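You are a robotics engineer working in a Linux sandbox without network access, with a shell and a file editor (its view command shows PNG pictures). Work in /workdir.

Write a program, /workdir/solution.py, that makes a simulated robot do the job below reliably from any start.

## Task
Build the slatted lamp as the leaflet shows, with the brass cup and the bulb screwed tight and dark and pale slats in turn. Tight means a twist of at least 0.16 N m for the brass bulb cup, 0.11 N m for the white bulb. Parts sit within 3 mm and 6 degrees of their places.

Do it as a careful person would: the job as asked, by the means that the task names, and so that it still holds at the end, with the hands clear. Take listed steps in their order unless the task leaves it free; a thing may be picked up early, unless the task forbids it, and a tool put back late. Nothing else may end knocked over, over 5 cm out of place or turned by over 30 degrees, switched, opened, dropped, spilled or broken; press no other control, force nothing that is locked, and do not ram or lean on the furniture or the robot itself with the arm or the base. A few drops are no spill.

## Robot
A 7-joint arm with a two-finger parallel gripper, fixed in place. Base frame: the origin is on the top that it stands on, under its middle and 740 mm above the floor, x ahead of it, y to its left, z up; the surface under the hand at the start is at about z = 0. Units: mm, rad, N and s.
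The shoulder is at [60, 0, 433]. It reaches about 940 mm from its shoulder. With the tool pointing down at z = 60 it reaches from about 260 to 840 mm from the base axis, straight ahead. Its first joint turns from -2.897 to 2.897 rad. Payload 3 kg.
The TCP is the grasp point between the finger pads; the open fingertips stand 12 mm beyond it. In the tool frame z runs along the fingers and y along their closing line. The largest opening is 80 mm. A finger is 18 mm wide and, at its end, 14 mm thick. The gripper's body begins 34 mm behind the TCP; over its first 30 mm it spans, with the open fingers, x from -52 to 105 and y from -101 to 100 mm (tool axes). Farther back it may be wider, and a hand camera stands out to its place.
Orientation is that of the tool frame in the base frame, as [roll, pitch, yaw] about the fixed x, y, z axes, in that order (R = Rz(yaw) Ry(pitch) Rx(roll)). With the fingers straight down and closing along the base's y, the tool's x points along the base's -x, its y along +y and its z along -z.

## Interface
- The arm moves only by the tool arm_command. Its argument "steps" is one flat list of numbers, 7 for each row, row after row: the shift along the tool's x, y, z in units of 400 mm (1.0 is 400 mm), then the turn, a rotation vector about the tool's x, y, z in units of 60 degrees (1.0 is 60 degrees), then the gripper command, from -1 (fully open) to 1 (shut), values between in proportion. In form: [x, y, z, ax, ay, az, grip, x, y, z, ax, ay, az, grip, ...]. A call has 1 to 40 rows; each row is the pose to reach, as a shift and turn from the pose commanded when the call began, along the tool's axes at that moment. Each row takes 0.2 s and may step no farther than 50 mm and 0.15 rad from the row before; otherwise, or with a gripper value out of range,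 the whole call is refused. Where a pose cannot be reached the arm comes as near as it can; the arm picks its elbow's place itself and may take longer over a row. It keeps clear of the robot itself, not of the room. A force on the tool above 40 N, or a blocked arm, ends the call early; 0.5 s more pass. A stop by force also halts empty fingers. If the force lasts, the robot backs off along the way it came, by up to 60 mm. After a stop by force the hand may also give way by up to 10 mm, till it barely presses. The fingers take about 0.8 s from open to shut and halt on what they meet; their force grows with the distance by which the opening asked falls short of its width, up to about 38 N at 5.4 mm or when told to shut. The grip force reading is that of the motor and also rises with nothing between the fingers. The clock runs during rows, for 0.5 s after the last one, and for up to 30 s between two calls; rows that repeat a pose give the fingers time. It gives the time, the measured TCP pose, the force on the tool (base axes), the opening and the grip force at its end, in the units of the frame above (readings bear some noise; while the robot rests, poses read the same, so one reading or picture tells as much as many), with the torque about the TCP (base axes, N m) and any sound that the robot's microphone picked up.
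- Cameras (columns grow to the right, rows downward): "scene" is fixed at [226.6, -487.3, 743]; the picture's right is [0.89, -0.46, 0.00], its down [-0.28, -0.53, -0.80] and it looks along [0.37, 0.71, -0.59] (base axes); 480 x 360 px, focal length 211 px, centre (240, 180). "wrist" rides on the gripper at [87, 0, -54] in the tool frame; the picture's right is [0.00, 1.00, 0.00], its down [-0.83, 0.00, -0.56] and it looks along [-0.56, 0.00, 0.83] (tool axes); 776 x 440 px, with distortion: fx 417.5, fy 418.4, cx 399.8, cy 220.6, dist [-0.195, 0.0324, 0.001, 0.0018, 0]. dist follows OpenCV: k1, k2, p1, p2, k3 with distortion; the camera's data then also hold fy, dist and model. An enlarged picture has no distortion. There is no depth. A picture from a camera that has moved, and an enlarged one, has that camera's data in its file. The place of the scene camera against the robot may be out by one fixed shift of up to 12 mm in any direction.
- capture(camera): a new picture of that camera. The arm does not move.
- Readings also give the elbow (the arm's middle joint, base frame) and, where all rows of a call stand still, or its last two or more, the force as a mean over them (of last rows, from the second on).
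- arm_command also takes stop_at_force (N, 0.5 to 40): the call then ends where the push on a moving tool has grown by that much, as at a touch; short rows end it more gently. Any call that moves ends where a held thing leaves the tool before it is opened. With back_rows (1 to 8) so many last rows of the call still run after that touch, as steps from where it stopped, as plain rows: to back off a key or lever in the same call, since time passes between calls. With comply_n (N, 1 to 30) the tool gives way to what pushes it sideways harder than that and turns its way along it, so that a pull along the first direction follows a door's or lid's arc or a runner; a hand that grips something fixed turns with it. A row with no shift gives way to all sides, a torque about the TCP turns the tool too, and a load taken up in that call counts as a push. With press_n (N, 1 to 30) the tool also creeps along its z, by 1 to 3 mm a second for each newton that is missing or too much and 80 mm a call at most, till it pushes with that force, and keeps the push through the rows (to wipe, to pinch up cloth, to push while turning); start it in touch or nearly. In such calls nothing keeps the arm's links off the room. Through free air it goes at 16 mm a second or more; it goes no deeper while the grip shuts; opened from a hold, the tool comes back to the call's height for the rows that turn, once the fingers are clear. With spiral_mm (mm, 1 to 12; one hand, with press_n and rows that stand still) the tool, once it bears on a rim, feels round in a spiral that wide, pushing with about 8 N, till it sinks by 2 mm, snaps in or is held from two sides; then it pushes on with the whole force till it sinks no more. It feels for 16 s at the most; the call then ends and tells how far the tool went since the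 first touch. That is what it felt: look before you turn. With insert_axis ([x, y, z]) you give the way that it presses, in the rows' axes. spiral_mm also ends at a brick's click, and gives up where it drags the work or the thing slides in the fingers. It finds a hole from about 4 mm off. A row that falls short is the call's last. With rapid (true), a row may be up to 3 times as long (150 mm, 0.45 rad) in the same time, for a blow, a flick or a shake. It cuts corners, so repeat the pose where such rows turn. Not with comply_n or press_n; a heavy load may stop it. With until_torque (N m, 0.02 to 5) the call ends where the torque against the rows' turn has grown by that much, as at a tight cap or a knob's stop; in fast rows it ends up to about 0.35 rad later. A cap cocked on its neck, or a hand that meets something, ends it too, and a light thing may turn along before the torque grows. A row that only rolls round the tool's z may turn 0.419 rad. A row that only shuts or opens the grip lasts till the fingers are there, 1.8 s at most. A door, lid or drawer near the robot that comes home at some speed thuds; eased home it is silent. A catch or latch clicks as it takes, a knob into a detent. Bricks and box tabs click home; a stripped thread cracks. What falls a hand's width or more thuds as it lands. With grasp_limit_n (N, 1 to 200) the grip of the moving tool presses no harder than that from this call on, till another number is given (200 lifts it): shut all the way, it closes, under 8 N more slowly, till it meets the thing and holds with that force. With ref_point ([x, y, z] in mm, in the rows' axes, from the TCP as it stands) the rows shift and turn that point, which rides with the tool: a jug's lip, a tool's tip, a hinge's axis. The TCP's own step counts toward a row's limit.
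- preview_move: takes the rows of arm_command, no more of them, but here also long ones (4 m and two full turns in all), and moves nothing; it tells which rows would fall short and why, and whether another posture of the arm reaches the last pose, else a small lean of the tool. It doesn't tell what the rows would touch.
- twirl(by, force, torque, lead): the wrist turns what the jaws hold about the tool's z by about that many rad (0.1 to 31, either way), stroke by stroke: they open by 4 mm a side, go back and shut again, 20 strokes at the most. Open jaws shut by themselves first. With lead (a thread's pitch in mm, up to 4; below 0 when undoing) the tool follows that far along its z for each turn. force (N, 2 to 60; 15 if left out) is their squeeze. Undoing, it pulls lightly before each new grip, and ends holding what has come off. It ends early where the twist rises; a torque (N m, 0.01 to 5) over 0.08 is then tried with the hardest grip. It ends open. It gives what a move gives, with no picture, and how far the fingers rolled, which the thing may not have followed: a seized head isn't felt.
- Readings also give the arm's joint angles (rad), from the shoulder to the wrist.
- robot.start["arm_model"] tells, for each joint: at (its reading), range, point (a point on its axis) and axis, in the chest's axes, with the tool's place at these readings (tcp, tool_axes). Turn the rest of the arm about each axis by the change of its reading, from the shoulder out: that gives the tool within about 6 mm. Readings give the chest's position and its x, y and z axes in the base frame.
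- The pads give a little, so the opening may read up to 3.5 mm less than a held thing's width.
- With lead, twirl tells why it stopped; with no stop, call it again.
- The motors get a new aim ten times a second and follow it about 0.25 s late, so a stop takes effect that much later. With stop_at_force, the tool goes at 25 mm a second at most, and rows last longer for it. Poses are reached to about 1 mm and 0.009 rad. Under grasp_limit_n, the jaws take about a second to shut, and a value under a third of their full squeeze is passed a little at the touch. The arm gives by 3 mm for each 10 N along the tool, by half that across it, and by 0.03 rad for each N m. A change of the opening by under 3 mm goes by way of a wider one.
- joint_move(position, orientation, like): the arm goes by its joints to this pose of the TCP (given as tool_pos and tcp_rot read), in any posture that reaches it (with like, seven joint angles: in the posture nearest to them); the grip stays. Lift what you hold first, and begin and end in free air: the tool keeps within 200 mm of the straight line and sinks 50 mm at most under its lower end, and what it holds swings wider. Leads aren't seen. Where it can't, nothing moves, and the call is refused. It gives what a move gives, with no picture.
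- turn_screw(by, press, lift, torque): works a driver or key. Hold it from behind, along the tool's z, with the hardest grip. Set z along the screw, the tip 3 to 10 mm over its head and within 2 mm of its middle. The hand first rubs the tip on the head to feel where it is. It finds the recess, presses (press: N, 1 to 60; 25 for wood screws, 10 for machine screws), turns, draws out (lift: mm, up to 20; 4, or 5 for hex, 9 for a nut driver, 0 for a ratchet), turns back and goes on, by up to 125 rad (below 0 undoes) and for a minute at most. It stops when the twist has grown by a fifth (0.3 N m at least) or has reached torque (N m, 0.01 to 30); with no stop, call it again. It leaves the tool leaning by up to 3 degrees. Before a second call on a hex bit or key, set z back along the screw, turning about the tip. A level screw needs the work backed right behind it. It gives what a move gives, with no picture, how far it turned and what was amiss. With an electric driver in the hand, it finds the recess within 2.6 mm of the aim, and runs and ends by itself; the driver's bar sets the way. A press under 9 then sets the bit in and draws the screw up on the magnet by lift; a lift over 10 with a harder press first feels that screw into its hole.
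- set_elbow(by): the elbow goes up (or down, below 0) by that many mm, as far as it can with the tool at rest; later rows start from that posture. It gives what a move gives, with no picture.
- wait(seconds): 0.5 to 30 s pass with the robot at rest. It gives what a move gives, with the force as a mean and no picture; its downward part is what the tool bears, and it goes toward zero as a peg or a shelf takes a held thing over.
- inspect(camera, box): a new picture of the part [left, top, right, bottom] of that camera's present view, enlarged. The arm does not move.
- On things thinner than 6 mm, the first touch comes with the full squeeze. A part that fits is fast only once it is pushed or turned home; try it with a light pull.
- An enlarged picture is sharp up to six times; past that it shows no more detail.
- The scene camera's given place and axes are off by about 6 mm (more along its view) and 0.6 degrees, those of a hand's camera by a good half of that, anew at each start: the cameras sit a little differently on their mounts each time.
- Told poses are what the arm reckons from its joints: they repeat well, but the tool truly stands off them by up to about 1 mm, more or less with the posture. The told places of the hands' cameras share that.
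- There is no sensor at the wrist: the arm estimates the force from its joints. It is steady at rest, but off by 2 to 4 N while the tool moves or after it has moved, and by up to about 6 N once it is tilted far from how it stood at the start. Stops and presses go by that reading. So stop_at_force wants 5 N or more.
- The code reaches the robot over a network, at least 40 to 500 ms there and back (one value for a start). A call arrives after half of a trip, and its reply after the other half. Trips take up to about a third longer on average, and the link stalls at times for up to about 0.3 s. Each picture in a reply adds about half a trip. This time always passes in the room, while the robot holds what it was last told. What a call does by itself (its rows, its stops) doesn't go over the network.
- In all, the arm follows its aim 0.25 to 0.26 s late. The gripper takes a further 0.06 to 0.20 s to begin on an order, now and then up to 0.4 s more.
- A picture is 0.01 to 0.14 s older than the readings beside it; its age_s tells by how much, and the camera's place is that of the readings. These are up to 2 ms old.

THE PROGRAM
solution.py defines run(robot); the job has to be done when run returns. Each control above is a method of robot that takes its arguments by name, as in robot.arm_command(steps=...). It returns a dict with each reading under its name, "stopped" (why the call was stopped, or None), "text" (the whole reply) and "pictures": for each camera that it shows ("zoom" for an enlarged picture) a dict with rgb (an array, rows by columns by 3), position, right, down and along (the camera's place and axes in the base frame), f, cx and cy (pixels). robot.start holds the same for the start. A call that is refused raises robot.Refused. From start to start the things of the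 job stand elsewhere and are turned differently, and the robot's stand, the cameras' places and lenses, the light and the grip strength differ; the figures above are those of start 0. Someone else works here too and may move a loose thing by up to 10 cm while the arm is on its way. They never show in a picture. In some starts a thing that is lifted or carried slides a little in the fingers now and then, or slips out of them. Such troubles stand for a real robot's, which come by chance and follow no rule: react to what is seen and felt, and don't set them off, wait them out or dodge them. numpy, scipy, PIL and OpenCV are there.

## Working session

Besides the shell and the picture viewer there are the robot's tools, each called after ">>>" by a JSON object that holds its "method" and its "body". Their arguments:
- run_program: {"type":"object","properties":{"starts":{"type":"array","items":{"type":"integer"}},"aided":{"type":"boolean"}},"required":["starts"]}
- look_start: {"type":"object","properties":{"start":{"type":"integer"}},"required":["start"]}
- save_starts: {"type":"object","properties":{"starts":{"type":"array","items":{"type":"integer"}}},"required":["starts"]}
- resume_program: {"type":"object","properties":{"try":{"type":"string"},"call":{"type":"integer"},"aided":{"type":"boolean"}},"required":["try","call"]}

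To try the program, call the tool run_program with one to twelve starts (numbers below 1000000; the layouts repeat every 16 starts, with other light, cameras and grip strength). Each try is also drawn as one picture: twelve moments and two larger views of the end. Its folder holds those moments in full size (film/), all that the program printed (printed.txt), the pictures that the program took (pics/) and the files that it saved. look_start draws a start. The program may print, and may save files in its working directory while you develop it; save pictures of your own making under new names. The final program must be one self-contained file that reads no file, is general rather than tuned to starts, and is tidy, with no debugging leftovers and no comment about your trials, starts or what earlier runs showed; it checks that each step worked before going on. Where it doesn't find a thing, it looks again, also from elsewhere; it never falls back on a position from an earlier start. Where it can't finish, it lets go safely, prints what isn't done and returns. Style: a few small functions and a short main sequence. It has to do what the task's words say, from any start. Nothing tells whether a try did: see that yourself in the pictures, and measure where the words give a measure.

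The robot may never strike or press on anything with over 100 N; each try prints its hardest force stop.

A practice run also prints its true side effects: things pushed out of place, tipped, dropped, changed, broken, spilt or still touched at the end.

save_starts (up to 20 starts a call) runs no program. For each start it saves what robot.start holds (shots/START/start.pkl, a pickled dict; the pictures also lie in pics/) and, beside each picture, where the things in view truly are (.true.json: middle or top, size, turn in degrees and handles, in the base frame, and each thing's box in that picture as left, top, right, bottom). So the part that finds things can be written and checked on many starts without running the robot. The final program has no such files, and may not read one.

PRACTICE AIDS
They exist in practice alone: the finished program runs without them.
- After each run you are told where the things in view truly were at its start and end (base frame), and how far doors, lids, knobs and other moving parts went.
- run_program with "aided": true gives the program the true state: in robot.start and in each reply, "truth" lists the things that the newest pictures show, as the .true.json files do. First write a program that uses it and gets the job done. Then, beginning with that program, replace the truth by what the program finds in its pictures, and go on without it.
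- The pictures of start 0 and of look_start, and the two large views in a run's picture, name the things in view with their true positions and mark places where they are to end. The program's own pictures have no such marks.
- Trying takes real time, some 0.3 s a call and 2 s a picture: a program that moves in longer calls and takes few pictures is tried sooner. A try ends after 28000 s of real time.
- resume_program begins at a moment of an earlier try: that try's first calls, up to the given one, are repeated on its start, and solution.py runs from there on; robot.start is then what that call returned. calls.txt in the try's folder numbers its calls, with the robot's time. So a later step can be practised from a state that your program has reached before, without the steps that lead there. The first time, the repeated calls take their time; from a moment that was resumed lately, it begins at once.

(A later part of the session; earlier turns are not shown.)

```bash
cd /workdir && ls && wc -l src/*.py && cat dev/build.sh
```

```text
dev
pics
runs
shots
solution.py
src
src_old
start0
  283 src/a_model.py
  334 src/b_vision.py
  165 src/c_arm.py
  294 src/d_bench.py
  413 src/e_job.py
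 1489 total
cd /workdir; F="src/a_model.py src/b_vision.py src/c_arm.py src/d_bench.py src/e_job.py"
if [ "$1" = final ]; then cat $F | sed -E 's/^( *).*# DEV:(.*)$/\1\2/; /# DEV$/d' > solution.py; else cat $F dev/dbg.py "$@" > solution.py; fi
python3 -m py_compile solution.py && wc -l solution.py; rm -rf __pycache__
```

```bash
cd /workdir && cat src/a_model.py src/b_vision.py
```

```text
"""Builds the slatted lamp: beads and hub on the rod, cup and bulb screwed tight, slats in turn.

Lengths are in mm, angles in rad, poses are 4 x 4 matrices in the base frame.
"""
from copy import copy
from itertools import permutations

import cv2
import numpy as np
from numpy.linalg import inv, norm
from scipy.linalg import block_diag
from scipy.ndimage import gaussian_filter, gaussian_filter1d, maximum_filter
from scipy.spatial import ConvexHull
from scipy.spatial.transform import Rotation

# ---------------------------------------------------------------- geometry

UP = np.array([0., 0, 1])
DOWN = np.diag([-1., 1, -1, 1])


def shift(x=0, y=0, z=0):
    """Translations; the arguments may be arrays."""
    offset = np.stack(np.broadcast_arrays(x, y, z), -1)
    pose = np.tile(np.eye(4), offset.shape[:-1] + (1, 1))
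    pose[..., :3, 3] = offset
    return pose


def turn(x=0, y=0, z=0):
    """Rotations by a rotation vector; the arguments may be arrays."""
    vector = np.stack(np.broadcast_arrays(x, y, z), -1).astype(float)
    pose = np.tile(np.eye(4), vector.shape[:-1] + (1, 1))
    pose[..., :3, :3] = Rotation.from_rotvec(vector.reshape(-1, 3)).as_matrix().reshape(vector.shape + (3,))
    return pose


def rotvec(pose):
    return Rotation.from_matrix(pose[..., :3, :3]).as_rotvec()


def apply(pose, points):
    return points @ np.swapaxes(pose[..., :3, :3], -1, -2) + pose[..., None, :3, 3]


def tilt(tool):
    """The angle between the fingers and straight down."""
    return np.arccos(np.clip(-tool[..., 2, 2], -1, 1))


def levelled(pose):
    """The pose turned about its y till its z is as near to straight up as it gets."""
    return pose @ turn(y=np.arctan2(pose[..., 2, 0], pose[..., 2, 2]))


def grid(*axes):
    return [values.ravel() for values in np.meshgrid(*axes)]


# ---------------------------------------------------------------- the parts and the bench

# Things as stacks of convex pieces. A level of a piece is (height, radius) or (height, half length, half width).
PROFILES = {
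    'foot': [[(0, 66), (5, 70), (20, 70), (28, 62)], [(28, 35.5), (30.5, 35.5), (34, 33)],
             [(34, 4.8), (185.5, 4.8), (187.6, 3.8)]],
    'cone': [[(0, 26), (1.7, 28), (9.5, 28), (26.3, 16.5), (27, 15)]],
    'ball': [[(0, 12), (6, 20), (15, 24.5), (25, 24.5), (34, 20), (40, 12)]],
    'disc': [[(0, 21.7), (3, 25), (13, 25), (16, 21.7)]],
    'spool': [[(0, 18), (2, 20), (10, 20), (16, 13)], [(16, 13), (22, 20), (30, 20), (32, 18)]],
    'hub': [[(0, 60), (12, 60)], [(12, 16), (23, 16), (24, 15)]],
    'cup': [[(0, 11.7), (3.2, 15), (47, 15)]],
    'bulb': [[(0, 3.1), (4.9, 6.6), (23.5, 7.2)], [(24.2, 10.7), (36.7, 13.1)],
             [(36.7, 13.1), (45.9, 20), (56.9, 22.6), (67.9, 20.1), (77.3, 11.7), (80, .1)]],
    'slat': [[(0, 8.7, 2), (2, 10, 3), (12, 10, 3)], [(12, 15, 4), (104, 15, 4), (112, 11, 4), (115, 4, 4)]],
    'rack': [[(0, 125, 60), (17, 125, 60)]],
    'block': [[(0, 25, 25), (27, 25, 25)]],
    'leaflet': [[(0, 220, 1), (300, 220, 1)]],
    'finger': [[(-40, 12, 15), (13, 11, 8)]],
    'plate': [[(60, 172.5, 170), (100, 172.5, 170)]],
    'trunk': [[(100, 100, 75), (480, 70, 65)]],
}
BORES = {'cone': 5.9, 'ball': 5.9, 'disc': 5.9, 'spool': 5.9, 'hub': 5.9, 'cup': 7.2}
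TENON = 12   # how deep a slat goes into its slot
HUB_SLOTS = turn(z=np.arange(8) * np.pi / 4) @ shift(48) @ turn(z=np.pi / 2)
RACK_SLOTS = shift(np.tile([-90, -30, 30, 90], 2), np.repeat([-35, 35], 4), 5)
MAT = np.array([(-865, -495), (405, 325)])   # two corners of the bench's mat, in the rack's frame
ORDER = ['oak foot', 'walnut cone', 'maple ball', 'red disc', 'cherry spool', 'birch hub', 'brass cup', 'white bulb',
         *['walnut slat'] * 4, *['maple slat'] * 4]
# The height of each part's lower end in the finished lamp.
SEATS = {'foot': 0, 'cone': 34, 'ball': 61, 'disc': 101, 'spool': 117, 'hub': 149, 'cup': 173, 'bulb': 197, 'slat': 149}
# Where each part can be held: its width there, and the heights over its lower end, the best first.
HOLDS = {'foot': (10, 158), 'cone': (56, 12), 'ball': (49, 20, 29), 'disc': (50, 12, 18), 'spool': (40, 18, 34),
         'hub': (32, 24), 'cup': (30, 34, 44, 53), 'bulb': (44, 59), 'slat': (8, 102)}
THREADS = {'cup': (5, 1.5, .16), 'bulb': (8, 2.8, .11)}   # length, pitch, and the least twist that is tight (N m)


def section(z, x, y=None):
    """The corners of a level, anticlockwise."""
    if y is not None:
        return np.array([(x, y, z), (-x, y, z), (-x, -y, z), (x, -y, z)], float)
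    angle = np.arange(48) * np.pi / 24
    return np.column_stack([x * np.cos(angle), x * np.sin(angle), np.full(48, z)])


def edges(sections):
    """The outer edges of a stack of sections in short bits: rows of middle, direction and the two faces' normals."""
    around, along = np.roll(sections, -1, 1) - sections, sections[1:] - sections[:-1]
    faces = np.cross(around[:-1] + around[1:], along)
    faces /= norm(faces, axis=2, keepdims=True)
    rows = np.vstack([np.stack([sections[1:-1], around[1:-1], faces[:-1], faces[1:]], 2),
                      np.stack([sections[:-1], along, faces, np.roll(faces, 1, 1)], 2)]).reshape(-1, 4, 3)
    bits = []
    for start, vector, *normals in rows[np.sum(np.cross(rows[:, 2], rows[:, 3]) * rows[:, 1], 1) < -1e-6]:
        count = int(norm(vector) / 5) + 1
        bits += [(start + vector * (i + .5) / count, vector / count, *normals) for i in range(count)]
    return np.array(bits)


def contours(bits, eyes):
    """Which bits of edge are outlines, and which are creases, for eyes given in the same frame."""
    middles, _, first, second = bits.transpose(1, 0, 2)
    one, other = (eyes @ normal.T > np.sum(normal * middles, 1) for normal in (first, second))
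    return one ^ other, one & other & (np.sum(first * second, 1) < .5)


class Part:
    """A thing on the bench: its shape, and its pose as last seen."""

    def __init__(self, name, pose=None):
        self.name, self.pose, self.seat = name, pose, None   # seat: its pose on the foot, once it is mounted
        self.mounted = self.done = self.lost = False
        self.colour, self.kind = name.split()
        kind = self.kind
        self.pieces = [np.vstack([section(*level) for level in piece]) for piece in PROFILES[kind]]
        self.planes = [np.unique(ConvexHull(piece).equations.round(4), axis=0) for piece in self.pieces]
        self.points = np.vstack(self.pieces)
        self.height = self.points[:, 2].max()
        self.round = len(PROFILES[kind][0][0]) == 2
        self.middle = UP * {'foot': 20, 'hub': 8, 'bulb': 52}.get(kind, self.height / 2)
        self.width, *self.holds = HOLDS.get(kind, (0,))
        levels = list(dict.fromkeys(sum(PROFILES[kind], [])))
        bore = (BORES.get(kind, .01),) * (len(levels[0]) - 1)
        levels = [(0, *bore), *levels, (self.height, *bore)]
        if kind in BORES:
            levels = [(3, *bore), *levels, (self.height - 3, *bore)]
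        self.edges = edges(np.array([section(*level) for level in levels]))
        if kind in ('hub', 'rack'):
            slots = HUB_SLOTS if kind == 'hub' else RACK_SLOTS
            rim = np.array([section(TENON, 12, 5), section(TENON, 10.3, 3.3), section(TENON - 3, 10.3, 3.3)])
            self.edges = np.vstack([self.edges, *(edges(apply(slot, rim)) for slot in slots)])
        self.skin = self.edges[np.linspace(0, len(self.edges) - 1, 150).astype(int), 0]

    @property
    def centre(self):
        return apply(self.pose, self.middle)[0]

    def hides(self, points, eye, margin):
        """Whether the part, grown by the margin, stands between each point and the eye."""
        local, hidden = apply(inv(self.pose), np.vstack([points, eye])), np.zeros(len(points), bool)
        for planes in self.planes:
            outside = local @ planes[:, :3].T + planes[:, 3] - margin
            near, far = outside[:-1], outside[-1]
            cut = near / (near - far + 1e-9)
            enters = np.where(near > 0, np.where(far > 0, 2, cut), 0).max(1)
            hidden |= enters < np.where(far > 0, cut, 1).min(1)
        return hidden

    def solids(self):
        boxes = [(piece.min(0), piece.max(0)) for piece in self.pieces]
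        if not self.round:
            return [(self.pose, low, high, 0) for low, high in boxes]
        return [(self.pose, low * UP, high * UP, high[0]) for low, high in boxes]


STAND = [Part('black plate', shift(-32.5, 40)), Part('white trunk', shift(40))]   # as it blocks the camera's sight
# A solid is (frame, low corner, high corner, radius by which it is widened in the frame's x and y).
ROBOT_SOLIDS = [
    (shift(), (-205, -130, 60), (140, 210, 100), 0),      # the stand's plate
    (shift(-175, 172), (0, 0, 0), (0, 0, 1500), 35),      # its post
    (shift(), (0, 0, 100), (60, 0, 230), 80),             # the arm's foot
    (shift(60), (0, 0, 100), (0, 0, 480), 70),            # its first link
]


def distance(points, solids):
    """From each point to the nearest solid; zero inside."""
    nearest = np.full(points.shape[:-1], 1e3)
    for frame, low, high, radius in solids:
        local = (points - frame[:3, 3]) @ frame[:3, :3]
        out = np.maximum(np.maximum(low - local, local - high), 0)
        side = np.maximum(np.hypot(out[..., 0], out[..., 1]) - radius, 0)
        nearest = np.minimum(nearest, np.hypot(side, out[..., 2]))
    return nearest


# ---------------------------------------------------------------- the arm and the hand

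def spheres(low, high, radius):
    """Rows of (x, y, z, radius) that fill a box."""
    axes = [np.linspace(a + radius, b - radius, int(np.ceil((b - a - 2 * radius) / (1.3 * radius))) + 1)
            for a, b in zip(low, high)]
    return np.stack(np.meshgrid(*axes, [radius]), -1).reshape(-1, 4)


HAND = np.vstack([
    spheres((-23, -103, -116), (23, 103, -35), 12),       # body
    spheres((-54, -22, -87), (-31, 22, -47), 8),          # connector
    spheres((74, -17, -89), (113, 17, -51), 12),          # camera
    spheres((25, -8, -108), (85, 8, -78), 8),             # its stalk
    spheres((-46, -94, -162), (46, 106, -105), 26),       # flange
    spheres((-52, -52, -295), (52, 52, -140), 50),        # last link
])
WRIST = section(-207, 110)[::6]   # where the forearm may end when it is nearly in line with the hand


def fingers(opening):
    finger = np.vstack([spheres((-10, 0, -11), (10, 14, 12), 5), spheres((-10, 8, -24), (10, 21, -9), 6.5),
                        spheres((-11, 13, -38), (11, 26, -19), 6.5)])
    finger[:, 1] += opening / 2
    return np.vstack([finger, finger * [1, -1, 1, 1]])


def to_polar(tool):
    """A tool pose as azimuth, reach, height, lean (two angles) and roll, all as seen from the shoulder."""
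    x, y, z = tool[:3, 3] - [60, 0, 0]
    azimuth = np.arctan2(y, x)
    frame = turn(z=-azimuth) @ tool @ DOWN
    lean = np.cross(UP, frame[:3, 2]) / np.sinc(tilt(tool) / np.pi)
    roll = rotvec(turn(*-lean) @ frame)[2]
    return np.array([azimuth, np.hypot(x, y), z, lean[0], lean[1], (roll + 2.35) % (2 * np.pi) - 2.35])


def from_polar(azimuth, reach, z, side=0, inward=0, roll=0):
    return shift(60) @ turn(z=azimuth) @ shift(reach, 0, z) @ turn(side, inward) @ turn(z=roll) @ DOWN


def route(waypoints, step=42):
    """Poses at most one row apart that swing round the shoulder through the waypoints."""
    polar = [to_polar(pose) for pose in waypoints]
    poses = []
    for a, b in zip(polar, polar[1:]):
        fine = from_polar(*np.linspace(a, b, 21).T)
        moves = inv(fine[:-1]) @ fine[1:]
        rows = 20 * max(norm(moves[:, :3, 3], axis=1).max() / step, norm(rotvec(moves), axis=1).max() / (step / 330))
        poses += list(from_polar(*np.linspace(a, b, int(rows) + 2)[1:].T))
    return np.array(poses)


class Chain:
    """The arm's kinematics, from the model that the robot gives."""

    def __init__(self, start):
        model, chest = start['arm_model'], np.array(start['chest position'])
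        self.rest, self.axes = np.array(model['at']), np.array(model['axis'])
        self.low, self.high = np.array(model['range']).T
        self.points = model['point'] + chest
        self.tool = shift(*model['tcp'] + chest)
        self.tool[:3, :3] = np.transpose(model['tool_axes'])

    def forward(self, angles):
        frame, points, axes = np.tile(np.eye(4), (len(angles), 1, 1)), [], []
        for point, axis, change in zip(self.points, self.axes, (angles - self.rest).T):
            points.append(frame[:, :3, :3] @ point + frame[:, :3, 3])
            axes.append(frame[:, :3, :3] @ axis)
            frame = frame @ shift(*point) @ turn(*np.outer(axis, change)) @ shift(*-point)
        return frame @ self.tool, np.stack(points, 1), np.stack(axes, 1)

    def solve(self, tools):
        """Joint angles with the elbow up, the joints' places, and whether each pose is reached."""
        angles = np.array([(p[0], .3, 0, 2.1, 0, .7, -p[5]) for p in map(to_polar, tools)])
        # The elbow joint may pass its limit a little: there the robot swings its elbow aside instead.
        low, high = self.low + [.1, .1, .1, .42, .1, .06, .1], self.high + [-.1, -.1, -.1, .075, -.1, -.1, -.1]
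        for step in range(40):
            angles = np.clip(angles, low, high)
            now, points, axes = self.forward(angles)
            error = np.hstack([(tools - now)[:, :3, 3] / 300, rotvec(tools @ inv(now))])[..., None]
            jacobian = np.dstack([np.cross(axes, now[:, None, :3, 3] - points) / 300, axes]).transpose(0, 2, 1)
            inverse = jacobian.transpose(0, 2, 1) @ inv(jacobian @ jacobian.transpose(0, 2, 1) + 1e-3 * np.eye(6))
            upright = (angles * [0, 0, -.2, 0, 0, 0, 0])[..., None] * (step < 30)
            change = (inverse @ (error - jacobian @ upright) + upright)[..., 0]
            angles = angles + change / np.maximum(1, np.abs(change).max(1, keepdims=True) / .4)
        return angles, points, norm(error[..., 0], axis=1) < .003



# ---------------------------------------------------------------- seeing

# Colours against the mat's, as log(red / green), log(green / blue) and log(green): their means and spreads.
COLOURS = {
    'mat': ((0, 0, 0), (.06, .06, .45)),
    'oak': ((.34, .43, .25), (.06, .12, .35)),
    'walnut': ((.5, .55, -.7), (.14, .3, .45)),
    'maple': ((.19, .18, .4), (.06, .1, .4)),
    'red': ((1, .6, -.7), (.3, .35, .5)),
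    'cherry': ((.6, .62, -.25), (.1, .25, .35)),
    'birch': ((.3, .25, .42), (.06, .1, .35)),
    'brass': ((.28, 1.35, -.3), (.1, .45, .45)),
    'wooden': ((.27, .35, 0), (.14, .25, .6)),
    'white': ((.09, -.04, .65), (.05, .05, .4)),
}
STEP = .5   # pixels between the readings across an edge


class View:
    """A picture of the wrist camera, as maps of colour and of edges."""

    def __init__(self, picture, hand, correction):
        self.robot, self.told = hand + STAND, shift(*picture['position'])
        self.told[:3, :3] = Rotation.from_matrix(np.transpose([picture[k] for k in ('right', 'down', 'along')])).as_matrix()
        self.camera, self.lens = self.told @ correction, np.array(picture['dist'][:4])
< truncated lines 311-366 >
...across(self, middles, directions):
        """For bits of edge: their pixels, their unit normals and their lengths in the picture."""
        start, end = self.pixels(middles - directions / 2), self.pixels(middles + directions / 2)
        length = norm(end - start, axis=1) + 1e-6
        return (start + end) / 2, (end - start)[:, ::-1] * [1, -1] / length[:, None], length

    def visible(self, part, others):
        """The bits of part's contours in sight (middle, direction, normals), and which of them are outlines."""
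        outline, crease = contours(part.edges, apply(inv(part.pose), self.eye[None])[0])
        bits = part.edges[outline | crease] @ part.pose[:3, :3].T
        bits[:, 0] += part.pose[:3, 3]
        seen = self.sees(bits[:, 0], others) & ~part.hides(bits[:, 0], self.eye, -.5)
        return bits[seen], outline[outline | crease][seen]

    def discount(self, things):
        """Fades the broad edges that these things account for."""
        known = np.zeros(self.broad.shape[:2], np.uint8)
        for thing in things:
            bits = self.visible(thing, [other for other in things if other is not thing])[0]
            ends = self.pixels(bits[:, :1] + bits[:, 1:2] * [[-.5], [.5]])
            cv2.polylines(known, np.rint(ends).astype(np.int32), False, 1, 5)
        self.broad[known > 0] *= .2

    def trace(self, part, others, reach):
        """Follows the visible contours of part and looks for edges up to reach pixels to either side.

        For each bit of contour: how far it moves across itself as the part shifts, turns about its centre
        or looks fatter; its length; and how strong an edge lies at each step across it.
        """
        bits, outline = self.visible(part, others)
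        if not len(bits):
            return np.zeros((0, 7)), np.zeros(0), np.zeros((0, 2 * int(reach / STEP) + 1))
        middles = bits[:, 0]
        pixels, normals, lengths = self.across(middles, bits[:, 1])
        self.last = middles  # DEV
        moved = self.pixels(middles[:, None] + .1 * np.eye(3)) - self.pixels(middles)[:, None]
        shifts = np.einsum('nij,nj->ni', moved, normals) / .1
        fatter = outline * np.sign(np.sum(shifts * (bits[:, 2] + bits[:, 3]), 1))
        steps = np.arange(-int(reach / STEP) - 1, int(reach / STEP) + 2) * STEP
        line = (pixels[:, None] + steps[:, None] * normals[:, None]).astype(np.float32)
        found = cv2.remap(self.edges, line, None, cv2.INTER_CUBIC)
        strength = np.einsum('nsk,nk->ns', found, doubled(normals))
        strength = np.maximum(strength - np.abs(np.einsum('nsk,nk->ns', found, doubled(normals)[:, ::-1] * [1, -1])), 0)
        middle = strength[:, 1:-1]
        peaks = np.where((middle > strength[:, :-2]) & (middle >= strength[:, 2:]), middle / (middle + .025), 0)
        return np.column_stack([shifts, np.cross(middles - part.centre, shifts), fatter]), lengths, peaks


def doubled(normals):
    x, y = normals.T
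    return np.column_stack([x * x - y * y, 2 * x * y])


def fit(parts, views, others, spread, frame=None):
    """Moves the parts as one onto the edges in the views.

    spread gives the likely shifts and turns in the frame, which is the first part's own if left out.
    Returns the share of the contours that lies on an edge, and the covariance of the shift.
    """
    if not views:
        return 0, None
    frame = parts[0].pose @ shift(*parts[0].middle) if frame is None else frame
    pivot, spread = frame[:3, 3], np.array([*spread, .5])
    basis = (block_diag(frame[:3, :3], frame[:3, :3], 1) * spread)[:, spread > 0]
    poses, state, dice = [part.pose for part in parts], np.zeros(basis.shape[1]), np.random.default_rng(0)
    for reach, scatter in ((40, (1, .4, .15)), (8, ())):
        traces = []
        for view in views:
            for part in parts:
                moves, lengths, peaks = view.trace(part, [other for other in others if other is not part], reach)
                moves[:, 3:6] += np.cross(part.centre - pivot, moves[:, :3])
                traces.append((moves @ basis, lengths / 30, peaks))
        moves, weights, peaks = (np.concatenate(column) for column in zip(*traces))
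        if weights.sum() < 1:
            return 0, None
        steps, traced = (np.arange(peaks.shape[1]) - peaks.shape[1] // 2) * STEP, np.append(state[:-1], 0)
        for size in scatter:
            skip, blur = len(moves) // 600 + 1, np.clip(size * np.sqrt(np.mean(moves ** 2)) / 3, 1, 3) / STEP
            ridges = np.pad(gaussian_filter1d(peaks[::skip], blur, mode='constant') * blur * 2.5, ((0, 0), (1, 1)))
            trials = state + np.vstack([state * 0, dice.normal(0, size, (1500, len(state)))])
            index = np.clip(np.rint(((trials - traced) @ moves[::skip].T + reach) / STEP) + 1, 0, ridges.shape[1] - 1)
            gains = np.minimum(ridges, 1)[np.arange(len(ridges)), index.astype(int)] @ weights[::skip] * skip
            state = trials[np.argmax(4 * gains - np.sum(trials ** 2, 1) / 2)]
        for blur in (2, 1.5, 1.2, 1, 1, .8, .8, .8):
            pull = peaks ** 2 * np.exp(-((steps - (moves @ (state - traced))[:, None]) / blur) ** 2 / 2)
            trust = 6 * weights * pull.sum(1) / (pull.sum(1) + .15)
            aim = pull @ steps / (pull.sum(1) + 1e-9) + moves @ traced
            normal = moves.T * trust @ moves + np.eye(len(state))
            state = np.linalg.solve(normal, moves.T @ (trust * aim))
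        change = basis @ state
        for part, pose in zip(parts, poses):
            part.pose = shift(*pivot + change[:3]) @ turn(*change[3:6]) @ shift(*-pivot) @ pose
    close = np.abs(steps - (moves @ (state - traced))[:, None]) < 1.3
    fit.last = moves, weights, peaks, state  # DEV
    return weights @ np.minimum(2 * (peaks * close).max(1), 1) / weights.sum(), (basis @ inv(normal) @ basis.T)[:3, :3]


def height_match(part, view, others):
    """The share of part's contours that lies on an edge, counting mainly those that tell its height."""
    moves, lengths, peaks = view.trace(part, others, 1.5)
    weights = lengths * (np.abs(moves[:, 2]) + .03)
    return weights @ np.minimum(2 * peaks.max(1), 1) / (weights.sum() + 1e-6)


def calibrate(parts, views, others, correction):
    """Refines how the camera sits off its told place, such that all views agree on where the parts stand."""
    offset = np.append(correction[:3, 3], rotvec(correction))
    for spread in (5, 4, 3):
        sightings = []
        for view in views:
            view.camera = view.told @ shift(*offset[:3]) @ turn(*offset[3:])
            for index, part in enumerate(parts):
                pose, centre, axes = part.pose, part.centre, view.camera[:3, :3]
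                match, doubt = fit([part], [view], others, [spread, spread, spread, 0, 0, .01])
                if match > .7:
                    effect = np.zeros((3, 6 + 2 * len(parts)))
                    effect[:, :6] = np.hstack([-axes, np.cross(centre - view.eye, axes.T).T])
                    effect[:2, 6 + 2 * index:8 + 2 * index] = np.eye(2)
                    weight = inv(np.linalg.cholesky(doubt + .3 ** 2 * np.eye(3)))
                    sightings.append(weight @ np.column_stack([effect, part.centre - centre]))
                part.pose = pose
        sightings, trust = np.reshape(sightings, (-1, 3, 7 + 2 * len(parts))), np.ones(len(sightings))
        prior = np.diag(1 / np.array([3, 3, 3, .006, .006, .006, *[20] * 2 * len(parts)]))
        prior = np.column_stack([prior, -prior[:, :6] @ offset])
        for _ in range(8):
            rows = np.vstack([*(sightings * trust[:, None, None]), prior])
            change = np.linalg.lstsq(rows[:, :-1], rows[:, -1])[0]
            trust = 1 / np.sqrt(1 + np.sum((sightings @ [*change, -1]) ** 2, 1) / 2)
        offset += change[:6]
        for part, step in zip(parts, change[6:].reshape(-1, 2)):
            part.pose = shift(*step) @ part.pose
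    calibrate.last = offset, len(sightings), np.median(norm(sightings @ [*change, -1], axis=1))  # DEV
    for view in views:
        view.camera = view.told @ shift(*offset[:3]) @ turn(*offset[3:])
    return shift(*offset[:3]) @ turn(*offset[3:])


# ---------------------------------------------------------------- searching

def evidence(part, poses, views):
    """How well the views bear out each pose: by edges along its contours with its colour just inside."""
    lengths = norm(part.edges[:, 1], axis=1)
    bits = part.edges[np.random.default_rng(0).choice(len(lengths), 500 if part.round else 90, p=lengths / lengths.sum())]
    total, count = np.zeros(len(poses)), np.zeros(len(poses))
    centres = apply(poses, part.middle[None])[:, 0]
    for view in views:
        shown = np.flatnonzero(view.shows(view.pixels(apply(poses, bits[:8, 0]))).any(1) & ~view.hidden(centres))
        which, bit = np.nonzero(np.logical_or(*contours(bits, apply(inv(poses[shown]), view.eye[None])[:, 0])))
        which = shown[which]
        middles, directions = (bits[bit, :2] @ poses[which, :3, :3].transpose(0, 2, 1)).transpose(1, 0, 2)
        middles = middles + poses[which, :3, 3]
        pixels, normals, _ = view.across(middles, directions)
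        edge = np.maximum(np.sum(view.read(view.broad, pixels) * doubled(normals), 1), 0)
        colour = view.read(view.shade(part.colour), view.pixels(.8 * middles + .2 * centres[which]))
        inside, size = view.shows(pixels), np.bincount(which, minlength=len(poses)) + 1e-6
        total += np.bincount(which, inside * (edge + .05) * (colour + .1), len(poses)) / size
        count += np.bincount(which, inside, len(poses)) / size
    return total / (count + 1)


def blobs(part, views, height):
    """The places at that height where the views show a patch of the part's colour and size, best first."""
    x, y = np.meshgrid(*[np.arange(-950, 950, 5.)] * 2)
    places, size = np.dstack([x, y, np.full(x.shape, height)]), np.abs(part.points[:, 1]).max() / 5
    own, mat, count = np.zeros((3, *x.shape))
    for view in views:
        pixels = view.pixels(places)
        shown = view.shows(pixels)
        own += shown * view.read(view.shade(part.colour), pixels)
        mat += shown * view.read(view.shade('mat'), pixels)
        count += shown
    own, mat = own / (count + .3), gaussian_filter(mat / (count + .3), size + 12)
    contrast = (gaussian_filter(own, size / 2) - gaussian_filter(own, size * 1.5)) * mat
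    peaks = (contrast == maximum_filter(contrast, int(size) + 3)) & (contrast > .005)
    return places[peaks][np.argsort(-contrast[peaks])]


def long_edges(part, views):
    """The ends of straight edges in space that border on the part's colour in all views, best first."""
    rays, ends = [], []
    for view in views:
        tones = (np.clip(60 * view.colour[..., 2] - 100, 0, 255), 255 * view.shade(part.colour))
        found = [cv2.createLineSegmentDetector().detect(tone.astype(np.uint8))[0] for tone in tones]
        lines = np.vstack([lines.reshape(-1, 2, 2) for lines in found if lines is not None])
        rays.append(view.rays(lines[norm(lines[:, 0] - lines[:, 1], axis=1) > 22].astype(float)))
    for (one, near), (other, far) in permutations(zip(views, rays), 2):
        planes = np.cross(far[:, 0], far[:, 1])
        depths = planes @ (other.eye - one.eye) / (near @ planes.T + 1e-9)
        ends.append((one.eye + depths.transpose(0, 2, 1)[..., None] * near[:, None]).reshape(-1, 2, 3))
    ends = np.concatenate(ends)
    lengths = norm(ends[:, 0] - ends[:, 1], axis=1)
    ends = ends[(lengths > 30) & (lengths < 125) & ((ends[..., 2] > -4) & (ends[..., 2] < 280)).all(1)]
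    points = np.linspace(ends[:, 0], ends[:, 1], 12, axis=1).reshape(-1, 3)
    directions = np.repeat(ends[:, 1] - ends[:, 0], 12, 0) / 20
    scores = 0
    for view in views:
        pixels, normals, _ = view.across(points, directions)
        edge = np.maximum(np.sum(view.read(view.broad, pixels) * doubled(normals), 1), 0)
        colour = np.maximum(*(view.read(view.shade(part.colour), pixels + side * normals) for side in (-3, 3)))
        scores = scores + (view.shows(pixels) * edge * colour).reshape(-1, 12).mean(1)
    return ends[np.argsort(-scores)]


def guesses(part, views, possible):
    """Poses in which a part may have come to lie, going by its colour or by its long edges in the views."""
    if part.round:
        yaw, pitch = grid(np.arange(15) * np.pi / 7.5, np.arange(9) * np.pi / 8)
        spots = np.vstack([blobs(part, views, height)[:6] for height in (12, 25, 38, 52)])
        poses = shift(*spots.T)[:, None] @ turn(z=yaw) @ turn(y=pitch) @ shift(*-part.middle)
        return poses.reshape(-1, 4, 4)
    ends, frames = long_edges(part, views), []
    ends = ends[possible(ends.mean(1))]
    while len(ends) and len(frames) < 25:
        middle, (x, y, z) = ends[0].mean(0), ends[0, 1] - ends[0, 0]
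        frames.append(shift(*middle) @ turn(z=np.arctan2(y, x)) @ turn(y=np.arctan2(np.hypot(x, y), z)))
        ends = ends[norm(apply(inv(frames[-1]), ends)[..., :2], axis=2).max(1) > 3]
    flip, roll, side, slide = grid([0, np.pi], np.arange(12) * np.pi / 6, [-4, 4], range(28, 90, 10))
    return (np.reshape(frames, (-1, 1, 4, 4)) @ turn(x=flip) @ turn(z=roll) @ shift(15, side, -slide)).reshape(-1, 4, 4)


def leaders(part, poses, views, count):
    """So many of the poses that the views bear out best, no two of them alike."""
    scores = [evidence(part, some, views) for some in np.array_split(poses, len(poses) // 600 + 1)]
    poses, best = poses[np.argsort(-np.concatenate(scores))], []
    while len(poses) and len(best) < count:
        best.append(poses[0])
        poses = poses[norm(apply(poses - poses[0], np.outer([0, 2], part.middle)), axis=2).max(1) > 8]
    return np.array(best)


def search(part, riders, seeds, views, others, spread, allowed, tries):
    """The allowed pose near one of the seeds that fits the views best, as (score, pose). The riders sit on part."""
    dice, middle, found = np.random.default_rng(0), shift(*part.middle), [(0, None)]
    for size, count in ((1, 5 * tries), (.5, 3 * tries), (0, tries)):
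        seeds = seeds[allowed(part, seeds)]
        if not len(seeds):
            return found[0]
        seeds = leaders(part, seeds, views, count)
        if size:
            moves = (dice.normal(0, size, (40, 6)) * spread).T
            near = seeds[:, None] @ middle @ shift(*moves[:3]) @ turn(*moves[3:]) @ inv(middle)
            seeds = np.concatenate([seeds, *near])
    group = [copy(one) for one in (part, *riders)]
    for seed in seeds:
        group[0].pose = seed
        for rider in group[1:]:
            rider.pose = seed @ rider.seat
        fit(group, views, others + group, spread)
        match, pose = fit(group, views, others + group, np.multiply(spread, .5))[0], group[0].pose
        if allowed(part, pose[None])[0]:
            found.append((match ** 3 * evidence(part, pose[None], views)[0], pose))
    return max(found, key=lambda entry: entry[0])
```

```bash
cd /workdir && sed -n 20,90p src/b_vision.py; cat src/c_arm.py
```

```text
class View:
    """A picture of the wrist camera, as maps of colour and of edges."""

    def __init__(self, picture, hand, correction):
        self.robot, self.told = hand + STAND, shift(*picture['position'])
        self.told[:3, :3] = Rotation.from_matrix(np.transpose([picture[k] for k in ('right', 'down', 'along')])).as_matrix()
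        self.camera, self.lens = self.told @ correction, np.array(picture['dist'][:4])
        self.focal, self.middle = np.array([picture['f'], picture['fy']]), np.array([picture['cx'], picture['cy']]) - .5
        rgb = cv2.GaussianBlur(picture['rgb'].astype(np.float32), (0, 0), .8)
        colour = np.log(rgb + 8) @ np.float32([[1, 0, 0], [-1, 1, 1], [0, -1, 0]])
        self.mat = np.median(colour[colour[..., 0] <= np.percentile(colour[..., 0], 30)], 0)
        self.colour = np.float16(colour)
        tones = rgb @ np.float32([[.33, 1, 0], [.33, -1, .8], [.33, 0, -.8]])
        slope = (cv2.Scharr(tones, -1, 1, 0) + 1j * cv2.Scharr(tones, -1, 0, 1)) / 32
        doubled = np.sum(slope ** 2, 2) / (cv2.GaussianBlur(tones[..., 0], (0, 0), 3) + 20) ** 2
        # The strength of the edge at each pixel, along twice its normal's angle.
        self.edges = np.dstack([doubled.real, doubled.imag]) / np.sqrt(np.abs(doubled) + 1e-9)[..., None]
        self.broad = np.float16(cv2.GaussianBlur(self.edges / (norm(self.edges, axis=2, keepdims=True) + .04), (0, 0), 1.8))
        self.shades = {}

    def shade(self, name):
        """How much each pixel looks like that colour, from 0 to 1."""
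        if name not in self.shades:
            own, mat = (np.exp(-np.sum(((self.colour - self.mat - mean) / spread) ** 2, 2) / 2)
                        for mean, spread in np.float32([COLOURS[name], COLOURS['mat']]))
            self.shades[name] = np.float16(own / (own + mat + .03))
        return self.shades[name]

    @property
    def eye(self):
        return self.camera[:3, 3]

    def pixels(self, points):
        local = (points - self.eye) @ self.camera[:3, :3]
        x, y = np.moveaxis(np.clip(local[..., :2] / np.maximum(local[..., 2:], 1e-3), -3, 3), -1, 0)
        (k1, k2, p1, p2), r2 = self.lens, x * x + y * y
        scale = 1 + k1 * r2 + k2 * r2 * r2
        bent = [x * scale + 2 * p1 * x * y + p2 * (r2 + 2 * x * x), y * scale + 2 * p2 * x * y + p1 * (r2 + 2 * y * y)]
        return np.stack(bent, -1) * self.focal + self.middle

    def rays(self, pixels):
        flat = cv2.undistortPoints((pixels.reshape(-1, 1, 2) - self.middle) / self.focal, np.eye(3), self.lens)
        return (np.insert(flat[:, 0], 2, 1, 1) @ self.camera[:3, :3].T).reshape(*pixels.shape[:-1], 3)

    def shows(self, pixels):
        return ((pixels > 3) & (pixels < np.array(self.colour.shape[1::-1]) - 4)).all(-1)

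    def hidden(self, points, others=()):
        hidden = np.zeros(len(points), bool)
        for other in [*self.robot, *others]:
            hidden |= other.hides(points, self.eye, .7)
        return hidden

    def sees(self, points, others=()):
        seen = self.shows(self.pixels(points))
        seen[seen] = ~self.hidden(points[seen], others)
        return seen

    def read(self, image, pixels):
        x, y = np.moveaxis(np.clip(pixels + .5, 0, np.array(image.shape[1::-1]) - 1).astype(int), -1, 0)
        return np.float32(image[y, x])

    def across(self, middles, directions):
        """For bits of edge: their pixels, their unit normals and their lengths in the picture."""
        start, end = self.pixels(middles - directions / 2), self.pixels(middles + directions / 2)
        length = norm(end - start, axis=1) + 1e-6
        return (start + end) / 2, (end - start)[:, ::-1] * [1, -1] / length[:, None], length

    def visible(self, part, others):
        """The bits of part's contours in sight (middle, direction, normals), and which of them are outlines."""


# ---------------------------------------------------------------- moving

class Mishap(Exception):
    """A step did not work out."""


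class Missing(Exception):
    """A thing can't be found."""


def astray(part, text='is not where it was'):
    """Marks part as one to be looked for, and gives the mishap to raise."""
    part.lost = True
    return Mishap(f'the {part.name} {text}')


def climb(tool, height):
    """Waypoints straight up from tool to that height, leaning where the arm is folded or stretched too far."""
    azimuth, reach, z, side, inward, roll = to_polar(tool)
    if height < z + 25:
        return [tool]
    if reach < 335:
        inward = max(inward, min((335 - reach) / 250, .7))
    if reach > 765:
        inward = min(inward, (765 - reach) / 210)
    return [from_polar(azimuth, reach, level, side, inward, roll) for level in (z + 25, height)]


class Arm:
    """Moves the hand among known solids."""

    def __init__(self, robot):
        self.robot, self.reply, self.chain = robot, robot.start, Chain(robot.start)
        self.opening = robot.start['width']   # as asked for; zero while gripping
        self.held = self.least_width = None   # the part in the hand, and the opening under which it is gone
        self.hold = self.first_hold = None    # its pose in the tool frame: as last seen, and as taken

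    @property
    def tool(self):
        pose = shift(*self.reply['tool_pos'])
        pose[:3, :3] = Rotation.from_euler('xyz', self.reply['tcp_rot']).as_matrix()
        return pose

    def rows(self, poses):
        moves = inv(self.tool) @ poses
        grip = np.full(len(moves), np.clip(1 - self.opening / 40, -1, 1))
        return np.column_stack([moves[:, :3, 3] / 400, rotvec(moves) / (np.pi / 3), grip]).ravel().tolist()

    def command(self, poses, **options):
        self.reply = self.robot.arm_command(steps=self.rows(poses), **options)
        if self.held:
            self.held.pose = self.tool @ self.hold
            if self.reply['width'] < self.least_width:
                part, self.held = self.held, None
                part.pose = shift(*part.centre[:2])
                raise astray(part, 'has left the fingers')

    def move(self, *waypoints, step=42, **options):
        """Goes through the waypoints; tells whether it got to the last one without a stop."""
        poses = route([self.tool, *waypoints], step)
        for start in range(0, len(poses), 20):
            self.command(poses[start:start + 20], **options)
            if self.reply['stopped'] or 'out of reach' in self.reply['text']:
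                return False
        return True

    def sink(self, depth):
        """Goes straight down, gently, and stops at a touch."""
        self.move(shift(z=-depth) @ self.tool, step=3.5, stop_at_force=10)

    def feel(self):
        """Presses down lightly, and feels round for the hole."""
        self.command(np.array([self.tool] * 3), press_n=8, spiral_mm=3, insert_axis=(-self.tool[2, :3]).tolist())

    def grip(self, opening):
        self.opening = opening
        self.command(self.tool[None])
        return self.reply['width']

    def reaches(self, waypoints):
        steps = self.rows(route([self.tool, *waypoints], step=130)[:40])
        return 'short' not in self.robot.preview_move(steps=steps)['text']

    def costs(self, tools, opening, solids, spared=(), load=None):
        """How awkward each tool pose is; infinite where it is out of reach or touches something.

        The fingers and the load's points (in the tool frame) may touch the spared solids and the table,
        and the fingers whatever lies right under them.
        """
        angles, joints, reached = self.chain.solve(tools)
        forearm = joints[:, 4, None] + np.linspace(0, .6, 4)[:, None] * (joints[:, 3] - joints[:, 4])[:, None]
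        body, tips = apply(tools, HAND[:, :3]), fingers(opening)
        gaps = [distance(forearm, solids) - 72, body[..., 2] - HAND[:, 3],
                distance(body, [*solids, *spared]) - HAND[:, 3],
                distance(apply(tools, tips[:, :3]) + 3 * UP, solids) - tips[:, 3]]
        if load is not None:
            gaps += [distance(apply(tools, load), solids), apply(tools, load)[..., 2]]
        gap = np.hstack(gaps).min(1)
        strain = 30 * np.maximum(angles[:, 3] - 2.9, 0) + 8 * np.maximum(.8 - angles[:, 3], 0)
        strain += np.interp(np.abs(angles[:, 6] + .6), (1.5, 2.55, 3), (0, 1, 8)) + np.abs(angles[:, 4])
        strain += (angles[:, 5] < .2) * np.maximum(72 - distance(apply(tools, WRIST), solids).min(1), 0) / 6
        return np.where(reached & (gap > 2), strain + (np.maximum(25 - gap, 0) / 8) ** 2, np.inf)

    def way(self, goal, solids, lowest=0):
        """Waypoints up, across at no less than the lowest height, and down to goal; None if all are blocked."""
        start, ways = self.tool, []
        azimuth, *_, roll = (to_polar(start) + to_polar(goal)) / 2
        eased = from_polar(*to_polar(start)[:3], roll=np.clip(to_polar(start)[5], -1.8, 3.3))
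        for rise in (0, 50, 110, 180, 280):
            height = max(start[2, 3], goal[2, 3], lowest) + rise
            up, down = climb(start, height), climb(goal, height)[::-1]
            ways.append([*up, *down, goal])
            ways.append([up[0], climb(eased, height)[-1], from_polar(azimuth, 420, height, roll=roll), *down, goal])
        routes = [route([start, *way], step=25) for way in ways]
        load = apply(self.hold, self.held.skin) if self.held else None
        costs = self.costs(np.concatenate(routes), self.reply['width'], solids, load=load) + .3
        totals = [part[1:].sum() for part in np.split(costs, np.cumsum([len(poses) for poses in routes])[:-1])]
        return ways[np.argmin(totals)] if np.isfinite(min(totals)) else None

    def travel(self, goal, solids, lowest=0, then=()):
        """Goes to goal through free air, if there is a way and the poses after it are in reach too."""
        self.raise_elbow()
        way = self.way(goal, solids, lowest)
        if way is None or not self.reaches([*way, *then]):
            return False
        if not self.move(*way):
            raise Mishap('the arm was stopped on its way')
        return True

    def raise_elbow(self):
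        angles, joints, reached = self.chain.solve(self.tool[None])
        sag = joints[0, 3, 2] - self.reply['elbow'][2]
        if reached[0] and angles[0, 3] < 2.95 and sag > 15:
            self.reply = self.robot.set_elbow(by=float(sag))

    def repose(self, goal):
        """Goes to goal by the joints, ending with the elbow up; tells whether there was a way."""
        try:
            self.reply = self.robot.joint_move(
                position=goal[:3, 3].tolist(), like=self.chain.solve(goal[None])[0][0].tolist(),
                orientation=Rotation.from_matrix(goal[:3, :3]).as_euler('xyz').tolist())
        except self.robot.Refused:
            return False
        return True

    def ready_pose(self):
        return from_polar(np.clip(to_polar(self.tool)[0], -1, 1), 360, 450)

    def get_ready(self):
        """Goes high over the bench. A forearm caught behind the post comes back between post and shoulder."""
        (azimuth, reach, z, _, _, roll), ready = to_polar(self.tool), self.ready_pose()
        self.move(from_polar(azimuth, reach, max(z, 330), roll=roll))
        if not self.repose(ready) and azimuth > 1.5:
            self.move(from_polar(azimuth, 500, 400, roll=roll), from_polar(3.1, 500, 450, roll=roll))
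            self.reply = self.robot.set_elbow(by=200)
            self.move(from_polar(3.1, 130, 680), from_polar(1, 130, 680))
            self.repose(ready)

    def unwind(self, solids):
        """Turns the shoulder back if it has flipped over, as it may when the hand works close to the stand."""
        if abs(self.reply['joint angles'][2]) > 1.5 and self.travel(self.ready_pose(), solids, 420):
            ok = self.repose(self.ready_pose())  # DEV:self.repose(self.ready_pose())
            print('unwind', ok, self.reply['joint angles'])  # DEV
```

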